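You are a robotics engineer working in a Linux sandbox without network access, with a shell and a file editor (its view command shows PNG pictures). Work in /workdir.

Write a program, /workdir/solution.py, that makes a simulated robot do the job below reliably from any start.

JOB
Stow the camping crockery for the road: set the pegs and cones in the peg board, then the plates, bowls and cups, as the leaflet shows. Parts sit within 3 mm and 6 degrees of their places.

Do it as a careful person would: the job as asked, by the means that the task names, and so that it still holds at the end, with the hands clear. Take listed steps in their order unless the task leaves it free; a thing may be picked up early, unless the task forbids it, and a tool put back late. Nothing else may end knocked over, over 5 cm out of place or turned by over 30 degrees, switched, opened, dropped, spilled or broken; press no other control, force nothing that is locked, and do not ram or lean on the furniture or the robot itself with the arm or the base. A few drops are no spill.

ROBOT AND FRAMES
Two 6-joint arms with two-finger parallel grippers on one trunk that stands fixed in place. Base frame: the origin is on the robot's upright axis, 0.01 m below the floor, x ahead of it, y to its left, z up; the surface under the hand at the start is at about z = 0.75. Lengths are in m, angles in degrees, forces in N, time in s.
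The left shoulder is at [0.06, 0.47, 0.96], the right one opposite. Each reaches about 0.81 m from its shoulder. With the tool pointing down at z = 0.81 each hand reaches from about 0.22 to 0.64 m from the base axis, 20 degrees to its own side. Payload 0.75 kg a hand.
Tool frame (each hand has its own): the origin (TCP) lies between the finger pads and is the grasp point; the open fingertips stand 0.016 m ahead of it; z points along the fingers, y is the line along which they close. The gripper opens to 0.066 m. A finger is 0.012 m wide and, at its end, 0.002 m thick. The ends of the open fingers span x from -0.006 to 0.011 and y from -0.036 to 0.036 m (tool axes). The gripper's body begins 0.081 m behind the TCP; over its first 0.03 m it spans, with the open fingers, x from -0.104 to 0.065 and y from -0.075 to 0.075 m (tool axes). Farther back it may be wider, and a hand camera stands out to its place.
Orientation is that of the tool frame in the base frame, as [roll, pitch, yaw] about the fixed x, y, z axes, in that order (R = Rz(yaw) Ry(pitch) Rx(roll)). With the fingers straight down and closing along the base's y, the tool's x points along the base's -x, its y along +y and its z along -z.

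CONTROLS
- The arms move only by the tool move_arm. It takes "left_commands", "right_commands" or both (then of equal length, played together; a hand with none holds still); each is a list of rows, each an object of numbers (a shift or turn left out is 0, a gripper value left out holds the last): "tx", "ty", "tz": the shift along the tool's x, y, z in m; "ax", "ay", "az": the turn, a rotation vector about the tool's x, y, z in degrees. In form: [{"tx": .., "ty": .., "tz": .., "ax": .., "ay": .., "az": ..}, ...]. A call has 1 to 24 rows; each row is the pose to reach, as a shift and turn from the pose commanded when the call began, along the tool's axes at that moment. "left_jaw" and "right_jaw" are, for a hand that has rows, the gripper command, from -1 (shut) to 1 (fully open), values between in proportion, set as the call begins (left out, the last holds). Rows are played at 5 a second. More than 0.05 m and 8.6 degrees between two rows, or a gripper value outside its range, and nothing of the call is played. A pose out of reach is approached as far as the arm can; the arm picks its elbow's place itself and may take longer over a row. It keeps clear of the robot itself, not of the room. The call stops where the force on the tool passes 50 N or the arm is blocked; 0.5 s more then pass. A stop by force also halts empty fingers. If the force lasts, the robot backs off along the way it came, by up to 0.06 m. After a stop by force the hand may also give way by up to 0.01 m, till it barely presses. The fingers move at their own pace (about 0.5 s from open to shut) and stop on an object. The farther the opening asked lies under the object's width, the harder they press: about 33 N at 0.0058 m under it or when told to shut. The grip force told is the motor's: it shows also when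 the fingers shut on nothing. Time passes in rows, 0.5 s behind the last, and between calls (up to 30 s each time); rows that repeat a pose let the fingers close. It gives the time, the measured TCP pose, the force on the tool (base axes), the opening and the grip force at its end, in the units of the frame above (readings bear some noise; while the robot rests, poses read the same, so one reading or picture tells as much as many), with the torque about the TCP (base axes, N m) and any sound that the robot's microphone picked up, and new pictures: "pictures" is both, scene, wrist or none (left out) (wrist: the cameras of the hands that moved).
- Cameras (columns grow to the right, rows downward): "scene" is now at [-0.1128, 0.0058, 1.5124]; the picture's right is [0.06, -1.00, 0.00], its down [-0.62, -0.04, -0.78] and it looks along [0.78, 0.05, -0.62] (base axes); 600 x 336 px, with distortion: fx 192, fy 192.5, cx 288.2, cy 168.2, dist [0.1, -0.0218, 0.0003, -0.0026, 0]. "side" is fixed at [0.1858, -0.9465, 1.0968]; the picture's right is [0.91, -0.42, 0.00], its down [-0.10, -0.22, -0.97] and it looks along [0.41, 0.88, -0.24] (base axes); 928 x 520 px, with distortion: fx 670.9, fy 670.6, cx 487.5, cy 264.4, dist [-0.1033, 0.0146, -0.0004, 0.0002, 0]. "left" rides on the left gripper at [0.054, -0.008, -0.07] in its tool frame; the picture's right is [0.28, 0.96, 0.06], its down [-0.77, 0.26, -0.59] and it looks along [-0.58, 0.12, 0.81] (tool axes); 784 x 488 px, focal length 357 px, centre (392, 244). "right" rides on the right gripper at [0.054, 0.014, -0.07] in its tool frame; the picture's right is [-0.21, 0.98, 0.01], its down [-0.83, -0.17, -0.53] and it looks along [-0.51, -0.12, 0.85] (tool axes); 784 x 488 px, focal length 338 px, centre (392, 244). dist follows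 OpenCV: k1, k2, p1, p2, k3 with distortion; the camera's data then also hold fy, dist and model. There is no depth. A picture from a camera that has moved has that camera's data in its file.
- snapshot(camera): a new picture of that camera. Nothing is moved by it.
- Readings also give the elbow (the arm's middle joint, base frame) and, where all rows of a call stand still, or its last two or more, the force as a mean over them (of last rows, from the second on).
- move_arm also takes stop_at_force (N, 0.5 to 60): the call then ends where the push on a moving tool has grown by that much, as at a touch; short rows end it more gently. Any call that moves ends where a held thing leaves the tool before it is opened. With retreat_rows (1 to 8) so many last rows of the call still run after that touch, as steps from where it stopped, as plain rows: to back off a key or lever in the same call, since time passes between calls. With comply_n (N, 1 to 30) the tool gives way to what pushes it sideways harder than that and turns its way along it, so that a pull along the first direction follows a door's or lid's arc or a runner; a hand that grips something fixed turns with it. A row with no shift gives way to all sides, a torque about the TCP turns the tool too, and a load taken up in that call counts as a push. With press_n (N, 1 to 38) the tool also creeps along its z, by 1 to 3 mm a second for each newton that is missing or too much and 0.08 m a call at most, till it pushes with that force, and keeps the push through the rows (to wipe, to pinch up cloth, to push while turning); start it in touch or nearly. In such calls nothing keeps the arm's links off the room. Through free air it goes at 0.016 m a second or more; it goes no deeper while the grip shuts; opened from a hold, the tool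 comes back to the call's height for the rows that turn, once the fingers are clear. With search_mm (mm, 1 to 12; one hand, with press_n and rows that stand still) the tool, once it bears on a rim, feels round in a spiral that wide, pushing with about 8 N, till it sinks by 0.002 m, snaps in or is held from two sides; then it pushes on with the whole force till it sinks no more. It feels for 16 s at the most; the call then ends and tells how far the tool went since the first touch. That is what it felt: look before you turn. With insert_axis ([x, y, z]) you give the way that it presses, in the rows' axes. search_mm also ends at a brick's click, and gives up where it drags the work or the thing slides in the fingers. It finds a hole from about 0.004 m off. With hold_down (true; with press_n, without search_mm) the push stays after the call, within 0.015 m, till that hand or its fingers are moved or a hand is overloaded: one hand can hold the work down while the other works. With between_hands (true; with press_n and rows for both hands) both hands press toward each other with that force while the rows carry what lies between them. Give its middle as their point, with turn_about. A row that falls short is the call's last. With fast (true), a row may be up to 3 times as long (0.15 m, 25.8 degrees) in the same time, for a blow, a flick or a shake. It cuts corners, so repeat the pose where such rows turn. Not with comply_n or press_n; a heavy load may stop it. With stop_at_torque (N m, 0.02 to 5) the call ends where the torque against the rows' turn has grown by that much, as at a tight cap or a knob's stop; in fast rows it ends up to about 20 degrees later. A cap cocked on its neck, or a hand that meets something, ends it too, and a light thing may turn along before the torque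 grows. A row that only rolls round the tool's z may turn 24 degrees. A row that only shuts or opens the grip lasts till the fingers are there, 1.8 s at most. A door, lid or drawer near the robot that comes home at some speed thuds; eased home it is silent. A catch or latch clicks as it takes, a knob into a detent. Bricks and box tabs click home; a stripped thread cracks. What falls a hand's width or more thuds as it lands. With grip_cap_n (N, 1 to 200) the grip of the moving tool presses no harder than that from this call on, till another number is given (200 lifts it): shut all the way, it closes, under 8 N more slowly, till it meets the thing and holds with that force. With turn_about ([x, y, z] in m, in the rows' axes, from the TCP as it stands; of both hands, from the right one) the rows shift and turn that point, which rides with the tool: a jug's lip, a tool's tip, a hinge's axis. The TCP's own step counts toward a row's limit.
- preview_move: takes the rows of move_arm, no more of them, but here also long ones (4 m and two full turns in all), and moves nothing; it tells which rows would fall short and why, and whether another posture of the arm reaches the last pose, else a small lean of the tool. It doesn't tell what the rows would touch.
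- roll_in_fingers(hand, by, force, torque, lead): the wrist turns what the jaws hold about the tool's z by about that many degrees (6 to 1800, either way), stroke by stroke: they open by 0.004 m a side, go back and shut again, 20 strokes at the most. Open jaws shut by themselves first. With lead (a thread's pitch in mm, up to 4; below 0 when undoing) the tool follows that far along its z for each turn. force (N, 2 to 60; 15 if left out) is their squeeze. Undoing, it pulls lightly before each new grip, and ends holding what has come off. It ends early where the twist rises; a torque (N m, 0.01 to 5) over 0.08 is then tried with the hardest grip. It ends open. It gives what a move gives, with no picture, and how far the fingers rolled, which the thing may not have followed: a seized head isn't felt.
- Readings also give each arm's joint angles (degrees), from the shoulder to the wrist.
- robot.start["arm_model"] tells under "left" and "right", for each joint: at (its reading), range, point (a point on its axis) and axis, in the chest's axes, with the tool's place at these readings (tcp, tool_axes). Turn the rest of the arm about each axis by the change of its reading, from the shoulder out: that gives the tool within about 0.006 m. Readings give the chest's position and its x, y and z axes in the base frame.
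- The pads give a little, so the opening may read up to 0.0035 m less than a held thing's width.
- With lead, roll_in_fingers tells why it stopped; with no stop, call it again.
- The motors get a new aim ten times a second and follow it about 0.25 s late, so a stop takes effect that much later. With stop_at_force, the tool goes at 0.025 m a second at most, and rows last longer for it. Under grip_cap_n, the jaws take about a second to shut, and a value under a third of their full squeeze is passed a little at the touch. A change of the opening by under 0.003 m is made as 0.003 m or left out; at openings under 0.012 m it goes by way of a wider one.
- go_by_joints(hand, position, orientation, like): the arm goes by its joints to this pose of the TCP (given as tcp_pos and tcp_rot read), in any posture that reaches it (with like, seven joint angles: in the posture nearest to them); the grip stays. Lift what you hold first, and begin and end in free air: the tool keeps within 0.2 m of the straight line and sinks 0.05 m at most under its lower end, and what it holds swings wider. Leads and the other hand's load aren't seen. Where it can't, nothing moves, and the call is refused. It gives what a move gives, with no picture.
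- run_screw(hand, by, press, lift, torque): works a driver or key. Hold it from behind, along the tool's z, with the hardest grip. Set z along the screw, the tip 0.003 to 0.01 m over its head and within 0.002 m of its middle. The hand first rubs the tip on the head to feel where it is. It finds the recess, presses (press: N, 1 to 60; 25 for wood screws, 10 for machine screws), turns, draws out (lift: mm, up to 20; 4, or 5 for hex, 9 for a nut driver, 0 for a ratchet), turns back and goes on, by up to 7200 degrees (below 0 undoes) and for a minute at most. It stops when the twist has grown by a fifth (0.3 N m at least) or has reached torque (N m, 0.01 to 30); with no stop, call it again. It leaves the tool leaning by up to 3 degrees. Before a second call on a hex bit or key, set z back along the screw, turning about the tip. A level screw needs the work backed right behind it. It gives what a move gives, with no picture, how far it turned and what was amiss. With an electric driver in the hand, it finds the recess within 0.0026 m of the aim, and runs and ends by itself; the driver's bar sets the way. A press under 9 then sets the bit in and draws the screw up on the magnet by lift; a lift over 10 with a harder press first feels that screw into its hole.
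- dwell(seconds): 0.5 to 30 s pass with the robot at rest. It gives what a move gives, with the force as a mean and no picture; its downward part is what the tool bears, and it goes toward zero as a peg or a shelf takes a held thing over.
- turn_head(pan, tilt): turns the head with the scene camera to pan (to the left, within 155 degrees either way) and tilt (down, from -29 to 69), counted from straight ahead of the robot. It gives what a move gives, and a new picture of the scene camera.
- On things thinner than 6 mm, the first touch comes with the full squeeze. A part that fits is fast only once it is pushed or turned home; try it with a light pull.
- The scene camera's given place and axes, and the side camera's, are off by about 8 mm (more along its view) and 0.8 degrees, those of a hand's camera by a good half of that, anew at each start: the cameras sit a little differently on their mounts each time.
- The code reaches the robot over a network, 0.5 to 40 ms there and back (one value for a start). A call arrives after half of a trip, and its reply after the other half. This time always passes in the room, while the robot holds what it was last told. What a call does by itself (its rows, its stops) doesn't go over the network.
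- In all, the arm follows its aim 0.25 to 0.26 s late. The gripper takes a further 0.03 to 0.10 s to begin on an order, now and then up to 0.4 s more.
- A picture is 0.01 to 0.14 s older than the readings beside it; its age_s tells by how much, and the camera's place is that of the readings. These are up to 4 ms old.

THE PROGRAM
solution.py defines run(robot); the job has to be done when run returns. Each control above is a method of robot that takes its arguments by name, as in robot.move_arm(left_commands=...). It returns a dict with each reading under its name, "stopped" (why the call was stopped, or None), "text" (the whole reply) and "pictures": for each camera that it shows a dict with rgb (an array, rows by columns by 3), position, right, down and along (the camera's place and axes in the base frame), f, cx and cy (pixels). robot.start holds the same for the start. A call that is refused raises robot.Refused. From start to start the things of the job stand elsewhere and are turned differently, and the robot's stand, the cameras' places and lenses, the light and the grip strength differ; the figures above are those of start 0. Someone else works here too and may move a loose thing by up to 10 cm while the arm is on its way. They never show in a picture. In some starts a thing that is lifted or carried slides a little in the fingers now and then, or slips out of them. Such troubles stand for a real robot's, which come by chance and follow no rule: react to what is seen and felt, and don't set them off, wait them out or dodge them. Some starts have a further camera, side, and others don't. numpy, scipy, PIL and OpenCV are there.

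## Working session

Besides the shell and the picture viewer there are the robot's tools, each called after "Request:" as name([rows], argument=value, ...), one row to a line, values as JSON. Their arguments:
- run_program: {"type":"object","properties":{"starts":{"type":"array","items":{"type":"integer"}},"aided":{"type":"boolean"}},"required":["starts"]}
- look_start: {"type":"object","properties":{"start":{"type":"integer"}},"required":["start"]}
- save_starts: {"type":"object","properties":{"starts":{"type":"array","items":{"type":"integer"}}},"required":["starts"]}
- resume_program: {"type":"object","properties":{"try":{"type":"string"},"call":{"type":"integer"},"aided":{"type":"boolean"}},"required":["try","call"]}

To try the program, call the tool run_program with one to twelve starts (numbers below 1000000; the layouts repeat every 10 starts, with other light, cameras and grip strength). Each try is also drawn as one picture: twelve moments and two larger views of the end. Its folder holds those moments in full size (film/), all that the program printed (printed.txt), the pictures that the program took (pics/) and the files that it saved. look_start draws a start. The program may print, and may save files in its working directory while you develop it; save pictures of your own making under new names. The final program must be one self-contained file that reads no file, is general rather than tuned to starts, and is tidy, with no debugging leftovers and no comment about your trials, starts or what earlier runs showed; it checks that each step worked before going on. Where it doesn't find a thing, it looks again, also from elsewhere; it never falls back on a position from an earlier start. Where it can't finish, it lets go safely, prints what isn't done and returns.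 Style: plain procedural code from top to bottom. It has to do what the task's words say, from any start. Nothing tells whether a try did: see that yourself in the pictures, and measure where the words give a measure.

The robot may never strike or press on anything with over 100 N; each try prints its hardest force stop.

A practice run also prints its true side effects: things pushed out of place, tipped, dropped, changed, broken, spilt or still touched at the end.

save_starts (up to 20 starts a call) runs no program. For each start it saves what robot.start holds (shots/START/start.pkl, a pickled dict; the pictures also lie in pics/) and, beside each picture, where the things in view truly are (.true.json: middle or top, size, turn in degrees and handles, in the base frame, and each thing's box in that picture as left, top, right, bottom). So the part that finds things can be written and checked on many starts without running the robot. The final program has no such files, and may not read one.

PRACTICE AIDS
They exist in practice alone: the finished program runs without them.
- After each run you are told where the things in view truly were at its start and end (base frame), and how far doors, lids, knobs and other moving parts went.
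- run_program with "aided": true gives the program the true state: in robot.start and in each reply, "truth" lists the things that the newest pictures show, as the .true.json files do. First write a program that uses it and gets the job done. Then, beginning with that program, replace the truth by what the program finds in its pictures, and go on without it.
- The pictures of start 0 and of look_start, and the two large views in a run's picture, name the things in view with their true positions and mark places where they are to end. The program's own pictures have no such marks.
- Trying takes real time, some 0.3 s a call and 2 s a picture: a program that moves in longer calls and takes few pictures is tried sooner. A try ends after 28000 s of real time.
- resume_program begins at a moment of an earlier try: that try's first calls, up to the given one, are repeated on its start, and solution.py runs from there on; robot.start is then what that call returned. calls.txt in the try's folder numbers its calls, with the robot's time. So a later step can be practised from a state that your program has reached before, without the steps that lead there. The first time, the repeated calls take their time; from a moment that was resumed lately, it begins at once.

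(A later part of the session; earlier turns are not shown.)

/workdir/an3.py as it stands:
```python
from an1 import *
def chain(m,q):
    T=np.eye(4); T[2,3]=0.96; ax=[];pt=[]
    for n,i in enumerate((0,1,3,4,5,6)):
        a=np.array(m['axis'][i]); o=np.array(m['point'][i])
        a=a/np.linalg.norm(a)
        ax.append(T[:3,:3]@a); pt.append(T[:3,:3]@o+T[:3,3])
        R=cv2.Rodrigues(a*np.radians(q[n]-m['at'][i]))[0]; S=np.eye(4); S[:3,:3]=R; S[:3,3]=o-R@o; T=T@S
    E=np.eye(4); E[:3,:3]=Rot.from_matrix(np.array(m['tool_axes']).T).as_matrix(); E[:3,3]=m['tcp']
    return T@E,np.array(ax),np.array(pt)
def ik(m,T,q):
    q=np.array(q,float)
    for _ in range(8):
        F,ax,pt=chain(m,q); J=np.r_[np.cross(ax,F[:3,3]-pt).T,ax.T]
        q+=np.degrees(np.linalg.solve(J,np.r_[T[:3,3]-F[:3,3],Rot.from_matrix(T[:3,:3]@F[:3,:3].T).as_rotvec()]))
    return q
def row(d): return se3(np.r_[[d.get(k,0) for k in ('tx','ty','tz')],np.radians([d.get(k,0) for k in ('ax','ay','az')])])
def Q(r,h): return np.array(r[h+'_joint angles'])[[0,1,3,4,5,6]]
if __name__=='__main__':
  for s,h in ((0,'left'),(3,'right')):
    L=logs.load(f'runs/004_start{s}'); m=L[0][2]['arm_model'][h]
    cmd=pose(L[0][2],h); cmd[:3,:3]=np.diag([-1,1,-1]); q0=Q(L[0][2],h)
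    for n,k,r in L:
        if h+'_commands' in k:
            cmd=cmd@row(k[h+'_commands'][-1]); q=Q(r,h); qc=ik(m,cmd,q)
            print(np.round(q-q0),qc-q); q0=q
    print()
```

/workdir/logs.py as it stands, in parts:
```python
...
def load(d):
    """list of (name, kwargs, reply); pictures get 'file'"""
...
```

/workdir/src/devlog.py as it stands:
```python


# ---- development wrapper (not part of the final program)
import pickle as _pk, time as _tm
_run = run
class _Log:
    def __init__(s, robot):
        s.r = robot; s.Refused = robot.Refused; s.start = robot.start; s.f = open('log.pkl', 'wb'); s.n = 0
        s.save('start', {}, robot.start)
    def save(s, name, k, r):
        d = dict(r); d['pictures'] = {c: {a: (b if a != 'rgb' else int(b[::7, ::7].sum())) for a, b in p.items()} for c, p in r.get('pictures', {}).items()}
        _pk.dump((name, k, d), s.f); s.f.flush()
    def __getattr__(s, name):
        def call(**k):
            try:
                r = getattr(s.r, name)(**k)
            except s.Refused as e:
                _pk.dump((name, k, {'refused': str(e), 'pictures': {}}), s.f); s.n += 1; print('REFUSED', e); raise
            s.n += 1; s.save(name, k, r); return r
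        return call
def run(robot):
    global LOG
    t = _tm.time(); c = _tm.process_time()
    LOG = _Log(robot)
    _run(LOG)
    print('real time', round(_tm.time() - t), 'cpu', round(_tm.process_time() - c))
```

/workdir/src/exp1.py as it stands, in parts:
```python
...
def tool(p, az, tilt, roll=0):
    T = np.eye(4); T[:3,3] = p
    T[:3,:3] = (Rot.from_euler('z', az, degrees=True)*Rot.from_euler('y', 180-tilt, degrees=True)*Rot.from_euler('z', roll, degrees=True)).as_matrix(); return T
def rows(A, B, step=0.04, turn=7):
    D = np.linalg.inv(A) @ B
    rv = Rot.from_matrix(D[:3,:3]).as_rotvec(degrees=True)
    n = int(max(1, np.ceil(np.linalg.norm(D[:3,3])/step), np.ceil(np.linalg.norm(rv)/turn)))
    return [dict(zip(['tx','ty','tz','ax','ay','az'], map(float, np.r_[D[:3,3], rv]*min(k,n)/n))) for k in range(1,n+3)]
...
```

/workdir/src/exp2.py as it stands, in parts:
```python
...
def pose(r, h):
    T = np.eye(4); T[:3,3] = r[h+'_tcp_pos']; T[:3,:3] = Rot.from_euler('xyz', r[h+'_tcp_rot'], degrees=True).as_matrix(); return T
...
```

Request:
run_program(starts=[0])

```text
start 0: the program ran to its end; ended at 112 s after 89 calls; force stops 0; side effects: none; picture: runs/005_start0/film.png
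truly, at the start (base frame, m): peg board middle [0.483, -0.034, 0.761], turned -90.0 degrees; crockery peg middle [0.4, 0.235, 0.798], turned -90.0 degrees; crockery peg middle [0.4, 0.189, 0.798], turned -90.0 degrees; crockery peg middle [0.446, 0.235, 0.798], turned -90.0 degrees; crockery peg middle [0.445, 0.189, 0.798], turned -90.0 degrees; crockery peg middle [0.492, 0.235, 0.798], turned -90.0 degrees; crockery peg middle [0.491, 0.189, 0.798], turned -90.0 degrees; crockery peg middle [0.537, 0.234, 0.798], turned -90.0 degrees; crockery peg middle [0.537, 0.188, 0.798], turned -90.0 degrees; cup cone middle [0.381, -0.266, 0.782], turned -94.0 degrees; camping cup middle [0.61, -0.37, 0.787], turned -87.0 degrees; cup cone middle [0.458, -0.271, 0.782], turned -94.0 degrees; camping cup middle [0.512, -0.363, 0.787], turned -95.0 degrees; cup cone middle [0.534, -0.277, 0.782], turned -94.0 degrees; camping cup middle [0.415, -0.4, 0.787], turned -59.0 degrees; camping plate middle [0.502, 0.372, 0.764], turned -92.0 degrees
truly, at the end (base frame, m): peg board middle [0.483, -0.034, 0.761], turned -90.0 degrees; crockery peg middle [0.4, 0.235, 0.798], turned -90.0 degrees; crockery peg middle [0.4, 0.189, 0.798], turned -90.0 degrees; crockery peg middle [0.446, 0.235, 0.798], turned -90.0 degrees; crockery peg middle [0.445, 0.189, 0.798], turned -90.0 degrees; crockery peg middle [0.492, 0.235, 0.798], turned -90.0 degrees; crockery peg middle [0.491, 0.189, 0.798], turned -90.0 degrees; crockery peg middle [0.537, 0.234, 0.798], turned -90.0 degrees; crockery peg middle [0.537, 0.188, 0.798], turned -90.0 degrees; cup cone middle [0.381, -0.266, 0.782], turned -94.0 degrees; camping cup middle [0.61, -0.37, 0.787], turned -87.0 degrees; cup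 cone middle [0.458, -0.271, 0.782], turned -94.0 degrees; camping cup middle [0.512, -0.363, 0.787], turned -95.0 degrees; cup cone middle [0.534, -0.277, 0.782], turned -94.0 degrees; camping cup middle [0.415, -0.4, 0.787], turned -59.0 degrees; camping plate middle [0.502, 0.372, 0.764], turned -92.0 degrees
, 37.2, -0.2]
left_elbow: [0.2569, 0.3111, 1.131]
right_tcp_pos: [0.2994, -0.5478, 1.051]
right_tcp_rot: [179.8, -0.7, -179.7]
right_wrist_force: [0.5, -0.3, -0.1]
right_moment: [-0.12, -0.03, 0.02]
right_finger_gap: 0.066
right_gripper_force: 0.1
right_joint angles: [-18.0, -19.8, 0.0, 112.0, -0.1, 88.5, -18.3]
right_elbow: [0.017, -0.456, 1.262]
left joints allow a turn about the tool's z of: [170.0, -170.0]
chest position: [0.0001, 0.0001, 0.9599]
chest axes: [[1.0, 0.0, 0.0], [0.0, 1.0, 0.0], [0.0, 0.0, 1.0]]
head pan, tilt: [3.5, 38.3]
stopped in row 1 (left hand): the force on the tool changed by as much as was asked; the commanded pose now lies on the row's line, as far along as the tool got
still          97.4 cmd [0. 0. 0.] at [-1.1  0.  17.4] [-0.   1.4  0.1] [7.5, -4.5, 1.0] [39.  44.7 60.4 -0.1 36.4 -0.1] 
press          98.9 cmd [0. 0. 0.] at [ 3.6 -3.4  9. ] [-0.   1.3  0.1] [-12.7, 10.0, -0.5] [39.  46.6 58.4 -0.1 36.4 -0.1] 
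time_s: 98.9
left_tcp_pos: [0.5836, 0.0466, 0.889]
left_tcp_rot: [179.9, 38.7, 140.9]
left_wrist_force: [-12.7, 10.0, -0.5]
left_mean force: [-6.49, 5.58, 0.9]
left_moment: [-0.15, -0.08, -0.01]
left_finger_gap: 0.066
left_gripper_force: 0.1
left_joint angles: [39.0, 46.6, 0.0, 58.4, -0.1, 36.4, -0.1]
left_elbow: [0.2611, 0.307, 1.1232]
right_tcp_pos: [0.2994, -0.5478, 1.051]
right_tcp_rot: [179.8, -0.7, -179.7]
right_wrist_force: [0.7, -0.1, -0.5]
right_mean force: [0.64, 0.16, -0.47]
right_moment: [-0.1, -0.05, -0.03]
right_finger_gap: 0.066
right_gripper_force: 0.1
right_joint angles: [-18.0, -19.8, 0.0, 112.0, -0.1, 88.5, -18.3]
right_elbow: [0.017, -0.456, 1.262]
left joints allow a turn about the tool's z of: [170.0, -170.0]
chest position: [0.0001, 0.0001, 0.9599]
chest axes: [[1.0, 0.0, 0.0], [0.0, 1.0, 0.0], [0.0, 0.0, 1.0]]
head pan, tilt: [3.5, 38.3]
still          99.6 cmd [0. 0. 0.] at [ 3.9 -3.7  9.1] [-0.   1.3  0.1] [-12.4, 10.8, 0.3] [39.  46.7 58.3 -0.1 36.4 -0.1] 
up             100.8 cmd [  0.   0. 100.] at [ 5.2 -5.4 86.7] [-0.   3.   0.1] [1.5, -1.7, -4.7] [39.  45.5 44.8 -0.1 52.7 -0.1] 
               103.7 cmd [-300.  250.   50.] at [-291.6  245.5   60.9] [-0.7  0.4  0.2] [8.6, -5.0, -2.6] [ 28.2   9.  107.5  13.2  91.1  24.8] 
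               106.7 cmd [-300. -150.   50.] at [-304.8 -151.1   48.1] [0.6 0.7 0.1] [-8.4, -10.5, -2.3] [ 54.4  36.6  66.1  12.  105.7  24.5] 
0.3 108.0 0.0429 0.0429 0.0
-0.3 109.4 0.0231 0.0231 0.1
-0.62 110.7 0.0129 0.0129 0.1
-1 112.1 0.0 0.0 25.9
real time 72 cpu 0
```

```bash
cd /workdir; grep -v -E "^(right_|chest|head|left_elbow|left_joint|left_tcp|left_finger|left_grip)" runs/005_start0/printed.txt
```

```text
               2.8 cmd [-280. -600.  170.] at [-281.3 -597.3  170. ] [-0.1  0.8 -0.2] [-5.7, 1.3, -5.1] [-17.9 -19.9 112.3  -0.1  88.4 -18.1] 
above          4.9 cmd [ 0.  0. 50.] at [-2.1  4.2 47.1] [-0.3  1.6  0.2] [-9.2, 7.8, 1.5] [38.8 42.3 59.  -0.3 40.4 -0.1] 
down           5.8 cmd [0. 0. 0.] at [0.9 1.9 3.9] [-0.3  0.6  0.2] [0.7, -1.7, 3.1] [38.8 45.3 62.1 -0.2 33.2 -0.2] 
still          6.5 cmd [0. 0. 0.] at [1.1 1.8 3.9] [-0.3  0.6  0.2] [0.8, -1.5, 4.7] [38.8 45.3 62.2 -0.2 33.1 -0.2] 
still          7.2 cmd [0. 0. 0.] at [1.1 1.8 3.9] [-0.3  0.6  0.2] [1.5, -0.9, 4.0] [38.8 45.3 62.2 -0.2 33.1 -0.2] 
still          8.0 cmd [0. 0. 0.] at [1.  1.8 3.9] [-0.3  0.6  0.2] [1.6, -1.3, 3.3] [38.8 45.3 62.2 -0.2 33.1 -0.2] 
still10        10.7 cmd [0. 0. 0.] at [1.  1.9 3.9] [-0.3  0.6  0.2] [1.2, -1.9, 2.9] [38.8 45.3 62.2 -0.2 33.1 -0.2] 
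still10        13.4 cmd [0. 0. 0.] at [1.  1.9 3.9] [-0.3  0.6  0.2] [2.4, -0.7, 3.9] [38.8 45.3 62.2 -0.2 33.1 -0.2] 
dwell          16.9 cmd [0. 0. 0.] at [1.  1.9 3.9] [-0.3  0.6  0.2] [1.8, -1.3, 3.7] [38.8 45.3 62.2 -0.2 33.1 -0.2] 
z              17.6 cmd [0. 0. 2.] at [1.  1.8 3.9] [-0.3  0.6  0.2] [-0.6, 0.7, 2.4] [38.8 45.3 62.2 -0.2 33.1 -0.2] 
z              18.3 cmd [0. 0. 4.] at [0.8 2.  3.4] [-0.3  0.6  0.2] [4.1, -2.7, 1.8] [38.8 45.3 62.2 -0.2 33.1 -0.2] 
z              19.1 cmd [0. 0. 6.] at [0.  2.3 2.7] [-0.3  1.   0.2] [-4.0, 4.5, 0.6] [38.8 45.4 62.2 -0.2 33.5 -0.2] 
z              19.8 cmd [0. 0. 8.] at [-0.5  2.8  1.9] [-0.3  1.3  0.2] [-4.5, 4.5, -0.6] [38.8 45.4 62.2 -0.2 33.8 -0.2] 
z              20.5 cmd [ 0.  0. 10.] at [-1.   3.3  1.5] [-0.3  1.5  0.2] [-5.0, 4.6, -0.9] [38.8 45.4 62.2 -0.2 34.  -0.2] 
z              21.2 cmd [ 0.  0. 15.] at [-2.2  4.4  0.3] [-0.3  2.1  0.2] [-2.6, 2.4, -2.8] [38.8 45.4 62.2 -0.2 34.6 -0.2] 
z              21.9 cmd [ 0.  0. 20.] at [-2.4  4.5  1.7] [-0.3  2.4  0.2] [-2.1, 3.0, -3.3] [38.8 45.4 61.7 -0.2 35.3 -0.2] 
z              22.6 cmd [ 0.  0. 25.] at [-3.7  4.5  1.4] [-0.2  2.9  0.2] [1.7, -0.9, -5.9] [38.9 45.4 61.6 -0.2 35.9 -0.1] 
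z              23.4 cmd [ 0.  0. 23.] at [-3.7  4.4  1.4] [-0.2  2.9  0.2] [1.7, -1.3, -5.6] [38.9 45.4 61.6 -0.2 35.9 -0.1] 
z              24.1 cmd [ 0.  0. 21.] at [-3.6  4.3  1.6] [-0.2  2.8  0.2] [3.4, -2.2, -3.3] [38.9 45.4 61.6 -0.2 35.9 -0.1] 
z              24.8 cmd [ 0.  0. 19.] at [-3.2  3.9  1.8] [-0.2  2.6  0.2] [3.6, -2.3, -3.4] [38.9 45.4 61.6 -0.2 35.6 -0.1] 
z              25.5 cmd [ 0.  0. 17.] at [-2.3  3.3  2.8] [-0.2  2.2  0.1] [6.6, -6.2, -2.6] [38.9 45.4 61.6 -0.2 35.3  0. ] 
z              26.2 cmd [ 0.  0. 15.] at [-1.9  2.9  3.3] [-0.2  2.   0.1] [9.5, -6.1, -0.9] [38.9 45.4 61.6 -0.2 35.   0. ] 
z              27.0 cmd [ 0.  0. 10.] at [-0.9  2.3  3.7] [-0.2  1.5  0.1] [8.4, -6.6, 0.6] [38.9 45.4 61.8 -0.2 34.4  0. ] 
z              27.7 cmd [0. 0. 5.] at [-0.9  2.3  2. ] [-0.2  1.2  0.1] [5.5, -3.9, 1.9] [38.9 45.3 62.3 -0.2 33.6  0. ] 
z              28.4 cmd [0. 0. 0.] at [0.1 1.3 3.3] [-0.2  0.6  0.1] [3.2, -0.4, 4.0] [38.9 45.3 62.3 -0.3 33.   0. ] 
rad            29.1 cmd [ 0.8 -0.6  0. ] at [-0.1  1.6  0.2] [-0.2  0.9  0.1] [-7.5, 6.3, 0.9] [38.9 45.6 62.3 -0.3 33.1  0. ] 
rad            29.8 cmd [ 1.6 -1.3  0. ] at [-0.1  1.6 -1.4] [-0.2  1.1  0.1] [-12.1, 9.4, 0.5] [38.9 45.8 62.1 -0.3 33.2  0. ] 
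rad            30.6 cmd [ 2.3 -1.9  0. ] at [ 0.   1.5 -1.5] [-0.2  1.1  0.1] [-11.8, 10.6, -0.1] [38.9 45.8 62.1 -0.3 33.2  0. ] 
rad            31.3 cmd [ 3.1 -2.5  0. ] at [ 1.2  0.4 -1.5] [-0.2  1.   0.1] [-11.3, 9.7, 0.1] [38.9 46.2 61.4 -0.3 33.5  0. ] 
rad            32.0 cmd [ 4.7 -3.8  0. ] at [ 2.9 -1.  -1.2] [-0.2  1.1  0.1] [-12.0, 11.2, 1.5] [38.9 46.8 60.3 -0.3 34.1  0. ] 
rad            32.7 cmd [ 6.2 -5.   0. ] at [ 4.7 -2.3 -1.6] [-0.2  1.1  0.1] [-11.7, 11.0, -0.2] [38.9 47.2 59.4 -0.3 34.5  0. ] 
rad            33.4 cmd [ 7.8 -6.3  0. ] at [ 6.4 -3.6 -2.6] [-0.2  1.1  0.1] [-12.5, 10.2, 0.4] [38.9 47.9 58.5 -0.3 34.8  0. ] 
rad            34.2 cmd [ 7.  -5.7  0. ] at [ 6.4 -3.6 -2.6] [-0.2  1.1  0.1] [-7.3, 7.7, 0.1] [38.9 47.9 58.5 -0.3 34.8  0. ] 
rad            34.9 cmd [ 6.2 -5.   0. ] at [ 6.3 -3.5 -2.6] [-0.2  1.1  0.1] [4.9, -4.0, 2.1] [38.9 47.8 58.5 -0.3 34.8  0. ] 
rad            35.6 cmd [ 5.4 -4.4  0. ] at [ 5.5 -2.9 -4.7] [-0.2  1.3  0.1] [7.3, -6.5, 1.2] [38.9 47.8 58.8 -0.3 34.7  0. ] 
rad            36.3 cmd [ 4.7 -3.8  0. ] at [ 4.1 -1.8 -8.5] [-0.2  1.7  0.1] [9.6, -7.2, 1.0] [38.9 47.8 59.4 -0.3 34.4  0. ] 
rad            37.0 cmd [ 3.1 -2.5  0. ] at [  2.2  -0.3 -12.8] [-0.2  2.   0.1] [13.1, -9.6, -1.5] [38.9 47.8 60.2 -0.3 34.1  0. ] 
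rad            37.8 cmd [ 1.6 -1.3  0. ] at [ -0.1   1.5 -18.9] [-0.2  2.5  0.1] [15.8, -13.1, -4.2] [38.9 47.8 61.3 -0.3 33.4  0. ] 
rad            38.5 cmd [0. 0. 0.] at [ -1.6   2.7 -19.1] [-0.2  2.5  0.1] [15.9, -11.3, -3.4] [38.9 47.3 62.2 -0.3 33.   0. ] 
lat            39.2 cmd [0.6 0.8 0. ] at [ -2.    3.1 -19.3] [-0.2  2.5  0.1] [14.6, -12.1, -2.9] [38.9 47.2 62.4 -0.3 32.9  0. ] 
lat            39.9 cmd [1.3 1.6 0. ] at [ -2.    3.1 -19.3] [-0.2  2.5  0.2] [11.9, -10.0, -3.7] [38.9 47.2 62.4 -0.3 32.9 -0.1] 
lat            40.6 cmd [1.9 2.3 0. ] at [ -2.4   2.9 -19.5] [-0.1  2.5  0.3] [10.8, -10.2, -3.6] [38.9 47.2 62.4 -0.1 32.9 -0.4] 
lat            41.3 cmd [2.5 3.1 0. ] at [ -2.4   2.9 -19.5] [-0.1  2.5  0.3] [12.1, -9.4, -4.0] [38.9 47.2 62.4 -0.1 32.9 -0.4] 
lat            42.1 cmd [3.8 4.7 0. ] at [ -0.9   4.9 -19.5] [-0.1  2.5  0.4] [14.3, -11.6, -3.9] [38.6 47.2 62.4  0.2 32.9 -0.9] 
lat            42.8 cmd [5.  6.2 0. ] at [  0.1   6.4 -19.4] [-0.   2.5  0.3] [15.2, -12.2, -3.9] [38.4 47.1 62.6  0.5 32.8 -1.2] 
lat            43.5 cmd [6.3 7.8 0. ] at [  1.7   8.2 -19. ] [0.1 2.5 0.3] [10.9, -8.9, -5.1] [38.1 47.2 62.6  1.1 32.8 -2. ] 
lat            44.2 cmd [5.7 7.  0. ] at [  1.7   8.2 -19. ] [0.1 2.5 0.3] [11.8, -9.5, -4.6] [38.1 47.2 62.6  1.1 32.8 -2. ] 
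lat            45.0 cmd [5.  6.2 0. ] at [  1.7   8.2 -18.8] [0.1 2.5 0.2] [13.3, -10.8, -3.8] [38.1 47.1 62.6  1.1 32.8 -2. ] 
lat            45.7 cmd [4.4 5.4 0. ] at [  1.8   8.3 -18.8] [0.  2.5 0.2] [8.4, -6.4, -3.7] [38.1 47.1 62.6  1.1 32.8 -1.8] 
lat            46.4 cmd [3.8 4.7 0. ] at [  1.3   7.7 -18.9] [-0.   2.5  0.1] [8.1, -4.6, -5.6] [38.2 47.1 62.6  0.9 32.8 -1.6] 
lat            47.1 cmd [2.5 3.1 0. ] at [  0.2   6.6 -18.8] [0.  2.4 0.2] [14.0, -10.2, -4.3] [38.4 47.1 62.6  0.8 32.8 -1.3] 
lat            47.8 cmd [1.3 1.6 0. ] at [ -0.8   5.2 -18.6] [0.  2.4 0.2] [13.5, -10.5, -3.4] [38.5 47.1 62.6  0.5 32.8 -1. ] 
lat            48.5 cmd [0. 0. 0.] at [ -2.8   3.1 -18.8] [0.  2.4 0.2] [14.0, -9.6, -3.4] [38.8 47.1 62.6  0.1 32.8 -0.4] 
z long         50.9 cmd [0. 0. 4.] at [ -2.7   3.2 -16.6] [-0.1  2.4  0.2] [8.7, -6.8, -5.8] [38.8 46.9 62.6  0.1 33.  -0.4] 
z long         53.2 cmd [0. 0. 8.] at [ -3.8   4.2 -16. ] [0.  2.9 0.2] [1.7, -0.8, -6.3] [38.9 46.7 62.5  0.1 33.7 -0.4] 
z long         55.5 cmd [ 0.  0. 12.] at [ -3.9   4.1 -11.9] [0.  3.  0.2] [1.8, -1.3, -5.6] [38.9 46.4 62.3  0.1 34.3 -0.4] 
z long         57.8 cmd [0. 0. 8.] at [ -3.2   3.5 -11.4] [0.  2.6 0.2] [11.9, -8.7, -3.7] [38.8 46.4 62.3  0.1 34.  -0.4] 
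z long         60.1 cmd [0. 0. 4.] at [ -2.1   2.7 -10.3] [-0.1  2.1  0.2] [10.4, -8.5, -1.7] [38.8 46.4 62.3  0.1 33.4 -0.4] 
z long         62.5 cmd [0. 0. 0.] at [-1.4  2.  -9.6] [-0.1  1.7  0.2] [9.8, -7.5, -0.4] [38.8 46.4 62.4  0.1 33.  -0.4] 
rad long       64.8 cmd [ 1.6 -1.3  0. ] at [-1.4  1.9 -9.5] [-0.1  1.7  0.2] [-2.9, 2.9, -1.2] [38.8 46.4 62.4  0.1 33.  -0.4] 
rad long       67.1 cmd [ 3.1 -2.5  0. ] at [ 0.6  0.5 -4.9] [-0.1  1.3  0.2] [-10.5, 7.7, -1.1] [38.8 46.4 61.6  0.1 33.3 -0.4] 
rad long       69.4 cmd [ 1.6 -1.3  0. ] at [ 0.5  0.6 -4.9] [-0.1  1.3  0.2] [4.4, -3.2, 1.1] [38.8 46.4 61.6  0.1 33.3 -0.4] 
rad long       71.7 cmd [0. 0. 0.] at [ -1.6   2.1 -10.4] [-0.1  1.7  0.2] [9.8, -8.1, -0.2] [38.8 46.4 62.5  0.1 32.8 -0.4] 
lat long       74.0 cmd [1.3 1.6 0. ] at [ -1.7   1.9 -10.3] [0.1 1.7 0.3] [6.9, -6.2, -0.1] [38.8 46.4 62.5  0.2 32.8 -0.7] 
lat long       76.4 cmd [2.5 3.1 0. ] at [ -0.5   3.4 -10.2] [0.1 1.7 0.3] [-0.7, 0.0, -2.2] [38.7 46.4 62.5  0.5 32.9 -1.1] 
lat long       78.7 cmd [1.3 1.6 0. ] at [ -0.6   3.4 -10.2] [0.1 1.7 0.3] [6.1, -3.8, -1.6] [38.6 46.4 62.5  0.5 32.8 -1.1] 
lat long       81.0 cmd [0. 0. 0.] at [ -1.3   2.8 -10.6] [-0.1  1.7  0.2] [7.5, -5.8, -0.9] [38.8 46.4 62.5  0.2 32.8 -0.5] 
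up             82.0 cmd [ 0.  0. 40.] at [-2.6  3.2 17.5] [0.  2.9 0.2] [2.5, -2.6, -5.9] [38.8 44.7 59.7  0.1 38.5 -0.4] 
down           83.3 cmd [0. 0. 0.] at [-0.9  2.4  3.1] [-0.1  0.6  0.2] [2.5, -1.8, 3.4] [38.8 45.  63.   0.1 32.6 -0.4] 
up             84.3 cmd [ 0.  0. 40.] at [-4.   4.2 16.7] [0.  2.8 0.2] [2.0, -1.2, -5.7] [38.8 44.3 60.6  0.1 37.9 -0.4] 
down           85.6 cmd [0. 0. 0.] at [-0.2  0.3  3.4] [-0.1  0.5  0.2] [2.4, -1.6, 4.1] [38.9 45.4 62.3  0.  33.  -0.3] 
up             86.5 cmd [ 0.  0. 40.] at [-4.   2.4 16.1] [0.  2.9 0.2] [2.2, -0.7, -5.5] [39.  44.6 60.1 -0.1 38.1 -0.1] 
down           87.8 cmd [0. 0. 0.] at [-0.8  0.4  4.1] [-0.1  0.5  0.2] [1.1, -1.4, 4.3] [39.  45.2 62.5 -0.1 32.9 -0.1] 
up             88.8 cmd [ 0.  0. 40.] at [-3.4  1.8 16.9] [0.  2.9 0.2] [1.8, -1.4, -5.5] [39.  44.8 59.7 -0.1 38.4 -0.1] 
down slow      91.3 cmd [0. 0. 0.] at [ 0.1 -0.4  3.2] [-0.1  0.6  0.2] [1.9, -2.0, 3.3] [39.  45.5 62.  -0.1 33.1 -0.1] 
up             92.2 cmd [ 0.  0. 40.] at [-3.2  1.7 15.7] [0.  2.8 0.2] [0.6, -0.9, -5.1] [39.  44.9 59.7 -0.1 38.3 -0.1] 
down slow      94.7 cmd [0. 0. 0.] at [-0.3 -0.3  3.7] [-0.1  0.5  0.2] [2.0, -1.7, 4.8] [39.  45.4 62.2 -0.1 33.  -0.2] 
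time_s: 94.7
left_wrist_force: [2.0, -1.7, 4.8]
left_mean force: [1.72, -1.36, 4.03]
left_moment: [0.15, 0.18, 0.0]
left joints allow a turn about the tool's z of: [170.0, -170.0]
up             95.6 cmd [ 0.  0. 40.] at [-3.8  2.4 16. ] [-0.1  2.9  0.2] [1.5, -0.4, -5.8] [39.  44.7 60.  -0.1 38.2 -0.2] 
down slow      96.7 cmd [0. 0. 0.] at [-1.9  1.2 17. ] [-0.1  2.   0.2] [7.0, -5.4, 1.9] [39.  44.7 60.2 -0.1 37.2 -0.2] stopped in row 1 (left hand): the force on the tool changed by as much as was asked; the commanded pose now lies on the row's line, as far along as the tool got
time_s: 96.7
left_wrist_force: [7.0, -5.4, 1.9]
left_moment: [0.17, 0.17, -0.01]
left joints allow a turn about the tool's z of: [170.0, -170.0]
stopped in row 1 (left hand): the force on the tool changed by as much as was asked; the commanded pose now lies on the row's line, as far along as the tool got
still          97.4 cmd [0. 0. 0.] at [-1.1  0.  17.4] [-0.   1.4  0.1] [7.5, -4.5, 1.0] [39.  44.7 60.4 -0.1 36.4 -0.1] 
press          98.9 cmd [0. 0. 0.] at [ 3.6 -3.4  9. ] [-0.   1.3  0.1] [-12.7, 10.0, -0.5] [39.  46.6 58.4 -0.1 36.4 -0.1] 
time_s: 98.9
left_wrist_force: [-12.7, 10.0, -0.5]
left_mean force: [-6.49, 5.58, 0.9]
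left_moment: [-0.15, -0.08, -0.01]
left joints allow a turn about the tool's z of: [170.0, -170.0]
still          99.6 cmd [0. 0. 0.] at [ 3.9 -3.7  9.1] [-0.   1.3  0.1] [-12.4, 10.8, 0.3] [39.  46.7 58.3 -0.1 36.4 -0.1] 
up             100.8 cmd [  0.   0. 100.] at [ 5.2 -5.4 86.7] [-0.   3.   0.1] [1.5, -1.7, -4.7] [39.  45.5 44.8 -0.1 52.7 -0.1] 
               103.7 cmd [-300.  250.   50.] at [-291.6  245.5   60.9] [-0.7  0.4  0.2] [8.6, -5.0, -2.6] [ 28.2   9.  107.5  13.2  91.1  24.8] 
               106.7 cmd [-300. -150.   50.] at [-304.8 -151.1   48.1] [0.6 0.7 0.1] [-8.4, -10.5, -2.3] [ 54.4  36.6  66.1  12.  105.7  24.5] 
0.3 108.0 0.0429 0.0429 0.0
-0.3 109.4 0.0231 0.0231 0.1
-0.62 110.7 0.0129 0.0129 0.1
-1 112.1 0.0 0.0 25.9
real time 72 cpu 0
```

```bash
cd /workdir; cat > an4.py <<'EOF'
from an3 import *
import matplotlib
EOF
python3 an4.py; cat > an4.py <<'EOF'
from an3 import *
def grav(ax,pt,tcp):
    ms=[(1,(pt[1]+pt[2])/2,0.79),(2,pt[2]*0.6+pt[4]*0.4,0.32),(3,pt[3]*.5+pt[4]*.5,0.41),(4,pt[4]*0.8+tcp*0.2,0.115),(5,pt[4]*0.45+tcp*0.55,0.6)]
    t=np.zeros(6)
    for j,c,m in ms:
        for i in range(j+1): t[i]+=ax[i]@np.cross(c-pt[i],[0,0,-9.81*m])
    return t
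def plot(ax,x,y,c):
    im=np.full((300,300,3),255,np.uint8); x0,x1,y0,y1=x.min(),x.max(),y.min(),y.max()
    for a,b,k in zip(x,y,c): cv2.circle(im,(int(20+260*(a-x0)/(x1-x0+1e-9)),int(270-240*(b-y0)/(y1-y0))),2,(0,0,255) if k>0.15 else (255,0,0) if k<-0.15 else (0,160,0),-1)
    cv2.putText(im,'%s x %.1f..%.1f y %.2f..%.2f'%(ax,x0,x1,y0,y1),(2,15),0,0.42,(0,0,0)); im[:,-1]=0; im[-1]=0; return im
ims=[]
for run,h,N in (('005_start0','left',77),('004_start0','left',99),('004_start3','right',99),('004_start5','left',99),('004_start6','right',99)):
    L=logs.load('runs/'+run)[:N]; m=L[0][2]['arm_model'][h]
    cmd=pose(L[0][2],h); cmd[:3,:3]=np.diag([-1,1,-1]); q0=Q(L[0][2],h); D=[]
    for n,k,r in L:
        if h+'_commands' in k or n=='start':
            if n!='start': cmd=cmd@row(k[h+'_commands'][-1])
            q=Q(r,h); qc=ik(m,cmd,q)
            F,ax,pt=chain(m,q); J=np.r_[np.cross(ax,F[:3,3]-pt).T,ax.T]
            tau=-J.T@np.r_[r[h+'_wrist_force'],r[h+'_moment']]; g=-grav(ax,pt,F[:3,3])
            F,ax,pt=chain(m,qc); J=np.r_[np.cross(ax,F[:3,3]-pt).T,ax.T]
            D.append((qc-q,tau,g,np.degrees(np.linalg.inv(J)[:,:3]),q-q0)); q0=q
    e,tau,g,Ji,dq=map(np.array,zip(*D))
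    f=least_squares(lambda x:(e+Ji@x[:3]/1000-tau*x[3:9]-g*x[9:15]).ravel().tolist()+list(x[9:15]*0.01),np.zeros(15)); x=f.x
    print(run,h,'offset',x[:3],'deg/Nm',x[3:9],'sag',np.round(x[9:15]*10,2),'res',np.std(np.array(f.fun[:-6]).reshape(-1,6),0))
    e=e+Ji@x[:3]/1000
    print('   start e',e[0],g[0])
    if run in('005_start0','004_start0','004_start3'):
        ims.append(np.hstack([plot('tau%d'%j,tau[:,j],e[:,j],dq[:,j]) for j in range(6)]))
        if run!='005_start0': ims.append(np.hstack([plot('g%d'%j,g[:,j] if j not in(0,5) else dq[:,j],e[:,j],dq[:,j]) for j in range(6)]))
cv2.imwrite('v/a.png',np.vstack(ims))
EOF
python3 an4.py
```

```text
005_start0 left offset [-0.2  -0.6   4.55] deg/Nm [ 0.14  0.31  0.14  1.11 -0.06 -1.46] sag [   0.      1.23    0.24 -398.45   12.85   30.26] res [0.12 0.54 0.26 0.17 0.2  0.21]
   start e [ 0.06 -0.67  0.14  0.03 -0.54  0.22] [-0.   -6.7  -3.46 -0.    0.01  0.  ]
004_start0 left offset [0.62 1.26 7.31] deg/Nm [-0.02 -0.07  0.07  0.46  0.01  0.28] sag [ 0.    1.25  0.51  9.01  6.28 17.43] res [0.16 0.67 0.39 0.18 0.29 0.28]
   start e [-0.15 -0.87 -0.08  0.03 -0.12  0.01] [-0.   -6.7  -3.46 -0.    0.01  0.  ]
004_start3 right offset [ 1.35 -0.55  5.87] deg/Nm [-0.31 -0.29  0.12  0.69 -0.06  2.85] sag [-0.    1.36  0.69 12.29  8.91 -5.62] res [0.2  0.68 0.52 0.15 0.42 0.3 ]
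   start e [-0.19 -0.67 -0.14  0.04 -0.16  0.17] [-0.   -6.6  -3.47  0.    0.01  0.  ]
004_start5 left offset [2.79 1.35 9.5 ] deg/Nm [ 0.06 -0.13  0.13 -1.17 -0.01  4.28] sag [-0.    1.21  1.04 40.34  3.51 -0.19] res [0.2  0.77 0.49 0.31 0.32 0.27]
   start e [ 0.13 -0.73 -0.91 -0.03  0.08 -0.  ] [-0.   -4.72 -3.41 -0.    0.02  0.  ]
004_start6 right offset [0.85 0.23 5.89] deg/Nm [ 0.05 -0.17  0.12 -0.25 -0.07  0.26] sag [-0.    1.33  1.02 13.63  2.66  0.92] res [0.18 0.73 0.39 0.19 0.29 0.31]
   start e [-0.08 -0.54 -0.3   0.13 -0.02  0.06] [-0.   -5.72 -3.45 -0.    0.01  0.  ]Traceback (most recent call last):
  File "/workdir/an4.py", line 2, in <module>
    import matplotlib
ModuleNotFoundError: No module named 'matplotlib'
```

View /workdir/v/a.png

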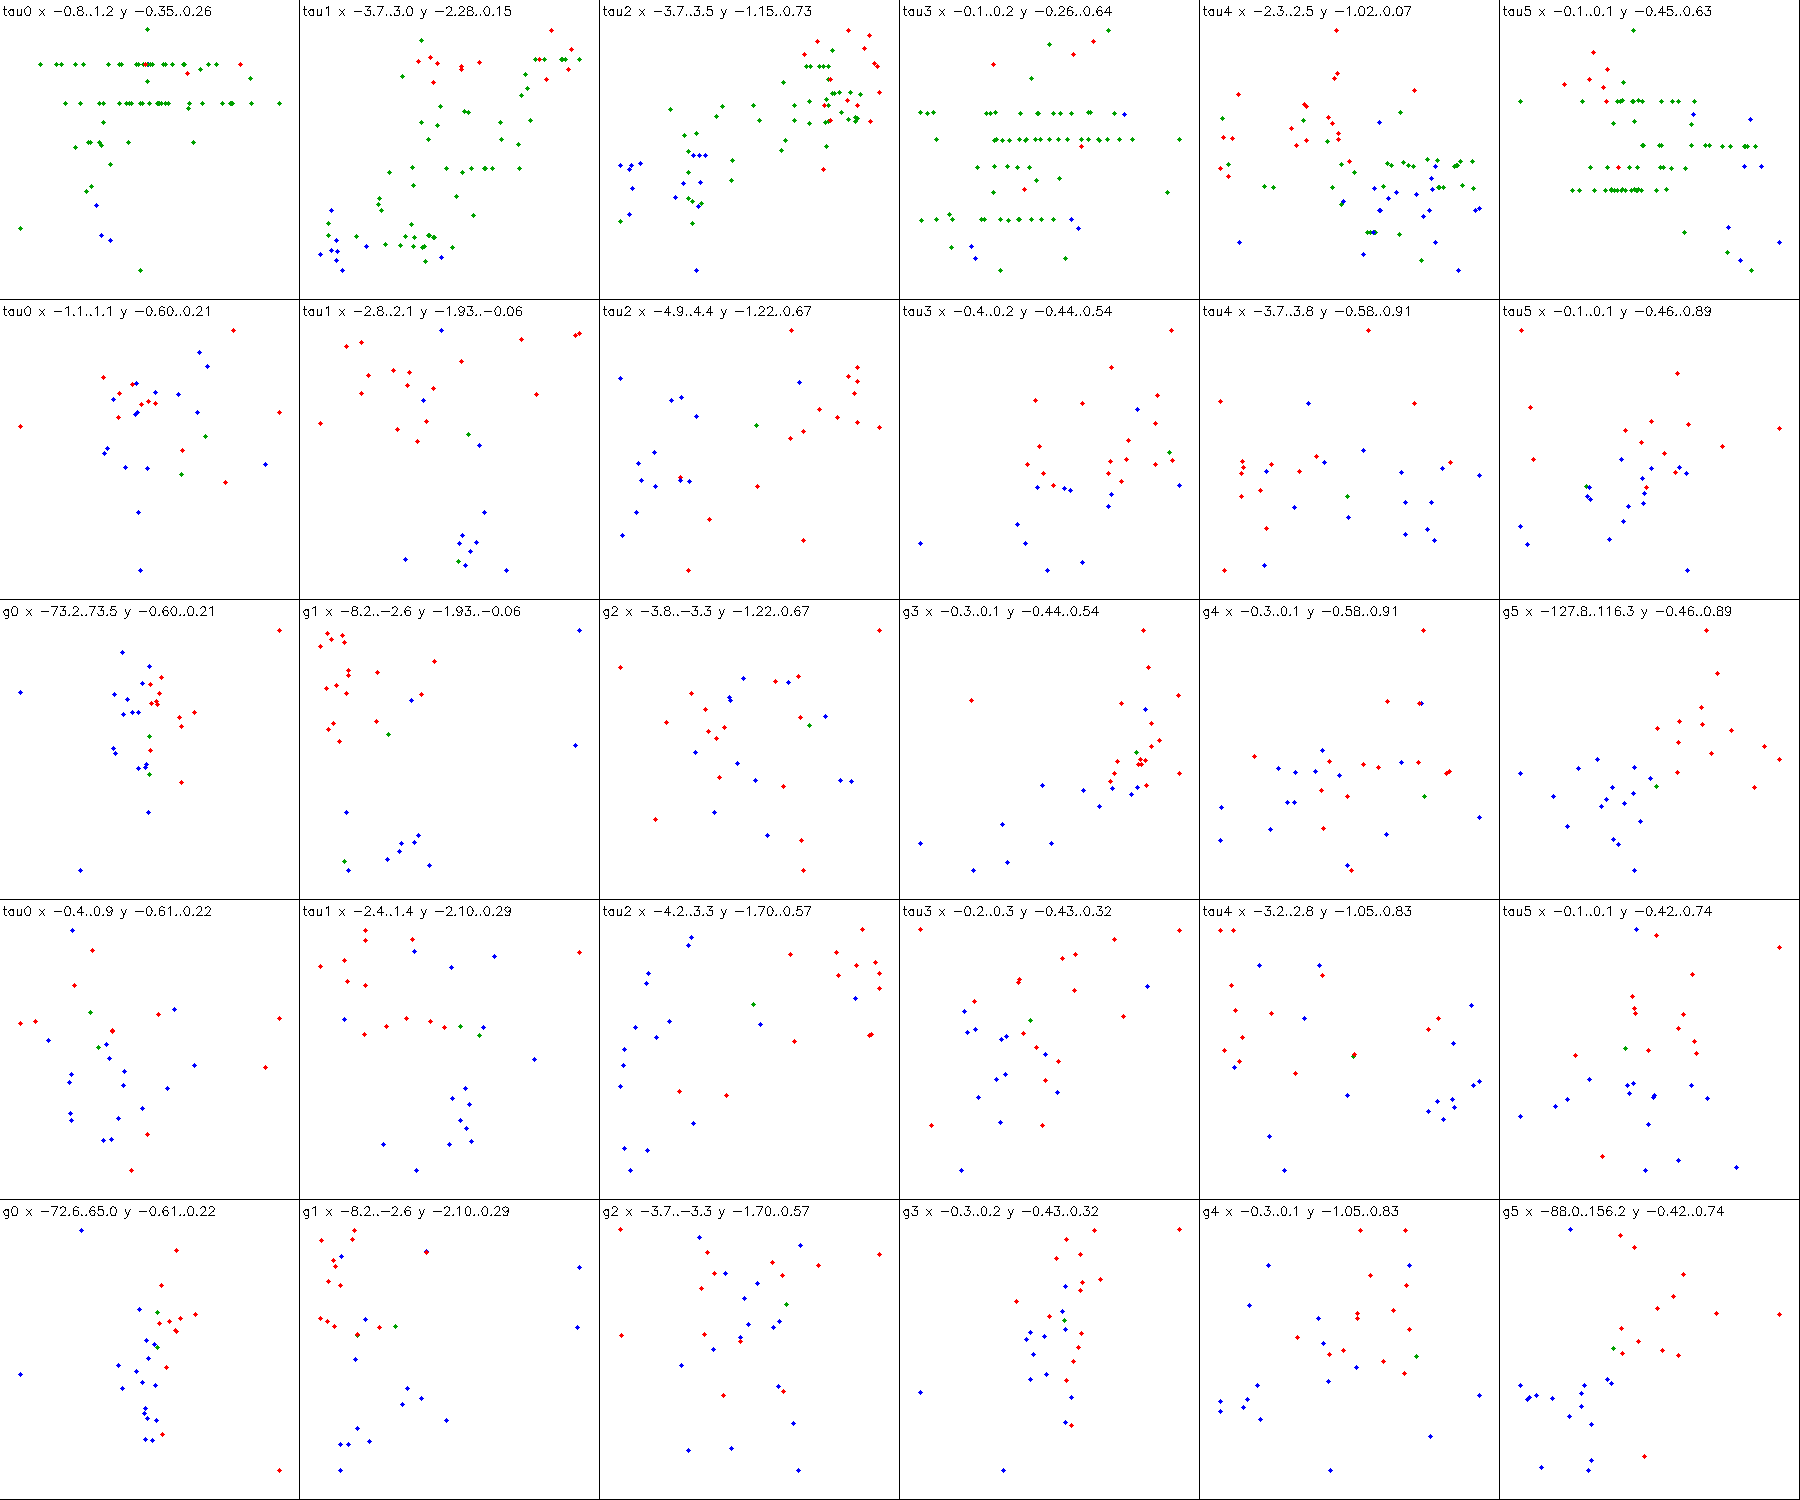

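```bash
cd /workdir; sed -i 's/tau=-J.T@np.r_\[r\[h+._wrist_force.\],r\[h+._moment.\]\];/tau=-np.r_[np.cross(ax[:3],pt[4]-pt[:3])@r[h+"_wrist_force"],ax[3:]@r[h+"_moment"]];/' an4.py; python3 an4.py
python3 - <<'EOF'
s=open('src/exp1.py').read()
a=open('an3.py').read()
s='import cv2\n'+s[:s.index('def run(robot)')]+a[a.index('def chain'):a.index('def row(')]+'''
def Q(r,h): return np.array(r[h+'_joint angles'])[[0,1,3,4,5,6]]
np.set_printoptions(suppress=True, precision=2, linewidth=200)
def run(robot):
    r = robot.start
    cmd = {h: pose(r,h) for h in ('left','right')}
    for h in cmd: cmd[h][:3,:3]=np.diag([-1,1,-1]); cmd[h][2,3]+=0.006
    h='left'; m=r['arm_model'][h]
    def rel(T):
        D = np.linalg.inv(cmd[h]) @ T
        return dict(zip(['tx','ty','tz','ax','ay','az'], map(float, np.r_[D[:3,3], Rot.from_matrix(D[:3,:3]).as_rotvec(degrees=True)])))
    def go(T,**k):
        r = robot.move_arm(**{h+'_commands': rows(cmd[h], T)}, **k); cmd[h] = T; return r
    def goq(qa,qb,n,tag):
        Ts=[chain(m,qa+(qb-qa)*k/n)[0] for k in range(1,n+1)]
        r = robot.move_arm(**{h+'_commands': [rel(T) for T in Ts]}); cmd[h]=Ts[-1]
        q=ik(m,pose(r,h),Q(r,h))
        print(tag,'dq',qb-q0,'e',qb-Q(r,h),np.array(r[h+'_tcp_pos'])*1000,r[h+'_wrist_force'],r[h+'_moment'],r['stopped'] or '')
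    r=go(tool([0.56,0.07,0.90],-39,40)); q0=ik(m,cmd[h],Q(r,h)); q=q0.copy()
    for js,seq in (([0,3,5],[.5,1,1.1,1.2,1.3,1.4,1.3,1.2,1.1,1,.9,.8,.7,0]),([1],[2,2.1,2.2,2.3,2.4,2.5,1,.5,.3,.1,0,-.1,-.2,-.3,-1,0]),([2],[2,2.1,2.2,2.3,2.4,2.5,2,1.7,1.5,1.4,1.3,1.2,1.1,0]),([4],[1,1.1,1.2,1.3,1.2,1.1,1,.9,.8,.7,0])):
        for d in seq:
            qb=q0.copy(); qb[js]+=d; goq(q,qb,int(max(2,np.abs(qb-q).max()/0.25)),'j'); q=qb
    for p,az,tilt in (([0.30,-0.05,0.775],-65,35),):
        go(tool([p[0],p[1],0.92],az,tilt),left_jaw=-1)
        r=go(tool(p,az,tilt)); q0=ik(m,cmd[h],Q(r,h)); q=q0.copy()
        for d in (4,8,12,16,20,25,30,40,50,40,30,20,10,0,-10,-20):
            qb=ik(m,tool([p[0],p[1],p[2]-d/1000],az,tilt),q); goq(q,qb,3,'press%d'%d); q=qb
        go(tool([p[0],p[1],0.92],az,tilt))
'''
open('src/exp3.py','w').write(s)
EOF
cat src/exp3.py src/devlog.py > solution.py
```

```text
005_start0 left offset [ 3.02 -3.21  4.26] deg/Nm [ 0.16  0.37  0.33  0.71  0.75 -1.42] sag [   0.     -0.19    4.87 -465.91   -6.45   34.56] res [0.12 0.17 0.22 0.15 0.14 0.21]
   start e [-0.06  0.29 -1.33  0.03 -0.03  0.1 ] [-0.   -6.7  -3.46 -0.    0.01  0.  ]
004_start0 left offset [0.55 1.26 7.56] deg/Nm [0.12 0.38 0.24 1.5  0.41 0.3 ] sag [ 0.    1.26  0.65  6.56  2.21 16.9 ] res [0.16 0.22 0.4  0.14 0.29 0.27]
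   start e [-0.15 -0.87 -0.12  0.03 -0.08  0.01] [-0.   -6.7  -3.46 -0.    0.01  0.  ]
004_start3 right offset [ 1.05 -0.61  6.83] deg/Nm [-0.08  0.37  0.5   1.04  1.4   3.14] sag [-0.    0.95  0.75  6.29 -1.66 -5.19] res [0.19 0.32 0.48 0.14 0.34 0.29]
   start e [-0.16 -0.73 -0.23  0.04 -0.01  0.19] [-0.   -6.6  -3.47  0.    0.01  0.  ]
004_start5 left offset [2.5  1.37 9.9 ] deg/Nm [0.23 0.45 0.37 0.04 0.53 4.15] sag [-0.    1.28  1.12 34.29  0.46 -2.53] res [0.2  0.26 0.51 0.32 0.3  0.27]
   start e [ 0.1  -0.78 -0.93 -0.03  0.14 -0.04] [-0.   -4.72 -3.41 -0.    0.02  0.  ]
004_start6 right offset [0.32 0.11 6.59] deg/Nm [0.2  0.4  0.36 1.47 1.07 0.54] sag [-0.    1.22  0.85  2.89 -1.24 -1.1 ] res [0.18 0.22 0.41 0.17 0.23 0.3 ]
   start e [-0.05 -0.65 -0.28  0.13  0.07  0.1 ] [-0.   -5.72 -3.45 -0.    0.01  0.  ]
```

Request:
run_program(starts=[1])

```text
start 1: the program ran to its end; ended at 85 s after 75 calls; force stops 2, the hardest at 59 N; side effects: none; picture: runs/006_start1/film.png
truly, at the start (base frame, m): 
truly, at the end (base frame, m): 
] e [ 0.29  0.29 -0.34 -3.25 -0.71  3.13] [299.3 -46.5 766.7] [-1.4, 2.0, 6.1] [0.28, 0.13, -0.06] 
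press12 dq [ 0.    1.6  -0.21 -0.12 -1.39  0.12] e [ 0.29  0.83 -0.42 -3.39 -1.06  3.27] [299.4 -46.6 766.6] [-3.8, 8.6, 13.2] [0.5, 0.2, -0.05] 
press16 dq [ 0.    2.14 -0.3  -0.17 -1.84  0.17] e [ 0.29  1.37 -0.51 -3.54 -1.42  3.42] [299.5 -46.8 766.5] [-7.5, 15.5, 22.9] [0.67, 0.25, -0.06] 
press20 dq [ 0.    2.68 -0.4  -0.22 -2.29  0.23] e [ 0.29  1.82 -0.71 -3.79 -1.76  3.67] [299.5 -46.9 766.4] [-10.9, 23.7, 30.4] [0.79, 0.34, -0.07] 
press25 dq [ 0.    3.37 -0.53 -0.29 -2.84  0.3 ] e [ 0.79  2.6  -0.84 -3.06 -2.21  3.24] [304.3 -44.7 766.9] [-0.1, 3.3, 4.3] [0.02, 0.09, -0.01] stopped in row 3 (left hand): the force on the tool passed its limit at 54 N (the readings are from after the stop); the commanded pose is now the measured one
press30 dq [ 0.    4.06 -0.69 -0.37 -3.38  0.38] e [ 0.19  3.2  -1.   -3.04 -2.35  3.02] [299.7 -48.  766.8] [-3.6, 8.3, 6.4] [0.25, 0.18, -0.03] 
press40 dq [ 0.    5.47 -1.05 -0.57 -4.43  0.57] e [ 0.19  4.5  -1.36 -3.44 -3.2   3.42] [299.9 -48.4 766.4] [-9.5, 22.1, 27.6] [0.76, 0.45, 0.01] 
press50 dq [ 0.    6.9  -1.47 -0.82 -5.44  0.83] e [ 0.19  6.03 -1.88 -2.79 -4.21  2.88] [299.9 -48.  766.7] [-2.1, 6.2, 5.5] [0.04, 0.1, 0.0] stopped in row 3 (left hand): the force on the tool passed its limit at 59 N (the readings are from after the stop); the commanded pose is now the measured one
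press40 dq [ 0.    5.47 -1.05 -0.57 -4.43  0.57] e [ 0.19  4.8  -1.46 -2.44 -3.8   2.52] [299.1 -46.6 766.8] [3.8, -6.5, -7.8] [-0.23, -0.08, 0.06] 
press30 dq [ 0.    4.06 -0.69 -0.37 -3.38  0.38] e [ 0.19  4.6  -1.1  -2.04 -3.95  2.12] [299.5 -46.9 776.2] [3.6, -8.2, -7.0] [-0.2, -0.12, 0.0] 
press20 dq [ 0.    2.68 -0.4  -0.22 -2.29  0.23] e [ 0.19  4.42 -0.91 -1.79 -4.26  1.87] [299.7 -46.8 785.7] [4.6, -7.2, -6.5] [-0.24, -0.11, 0.0] 
press10 dq [ 0.    1.33 -0.17 -0.1  -1.16  0.1 ] e [ 0.19  4.46 -0.68 -1.67 -4.34  1.75] [299.7 -47.2 797.4] [4.0, -9.5, -6.8] [-0.21, -0.17, -0.02] 
press0 dq [-0.  0. -0.  0. -0. -0.] e [ 0.19  4.33 -0.51 -1.47 -4.47  1.55] [299.8 -46.9 806.5] [2.4, -7.3, -7.0] [-0.2, -0.14, -0.04] 
press-10 dq [-0.   -1.3   0.1   0.08  1.2  -0.08] e [ 0.19  4.13 -0.41 -1.39 -4.58  1.46] [299.5 -46.3 815.2] [3.8, -6.9, -7.0] [-0.19, -0.16, -0.04] 
press-20 dq [-0.   -2.57  0.14  0.15  2.43 -0.16] e [ 0.29  4.16 -0.37 -1.32 -4.75  1.39] [299.1 -45.5 825.2] [2.5, -6.0, -6.0] [-0.19, -0.16, -0.02] 
real time 55 cpu 1
```

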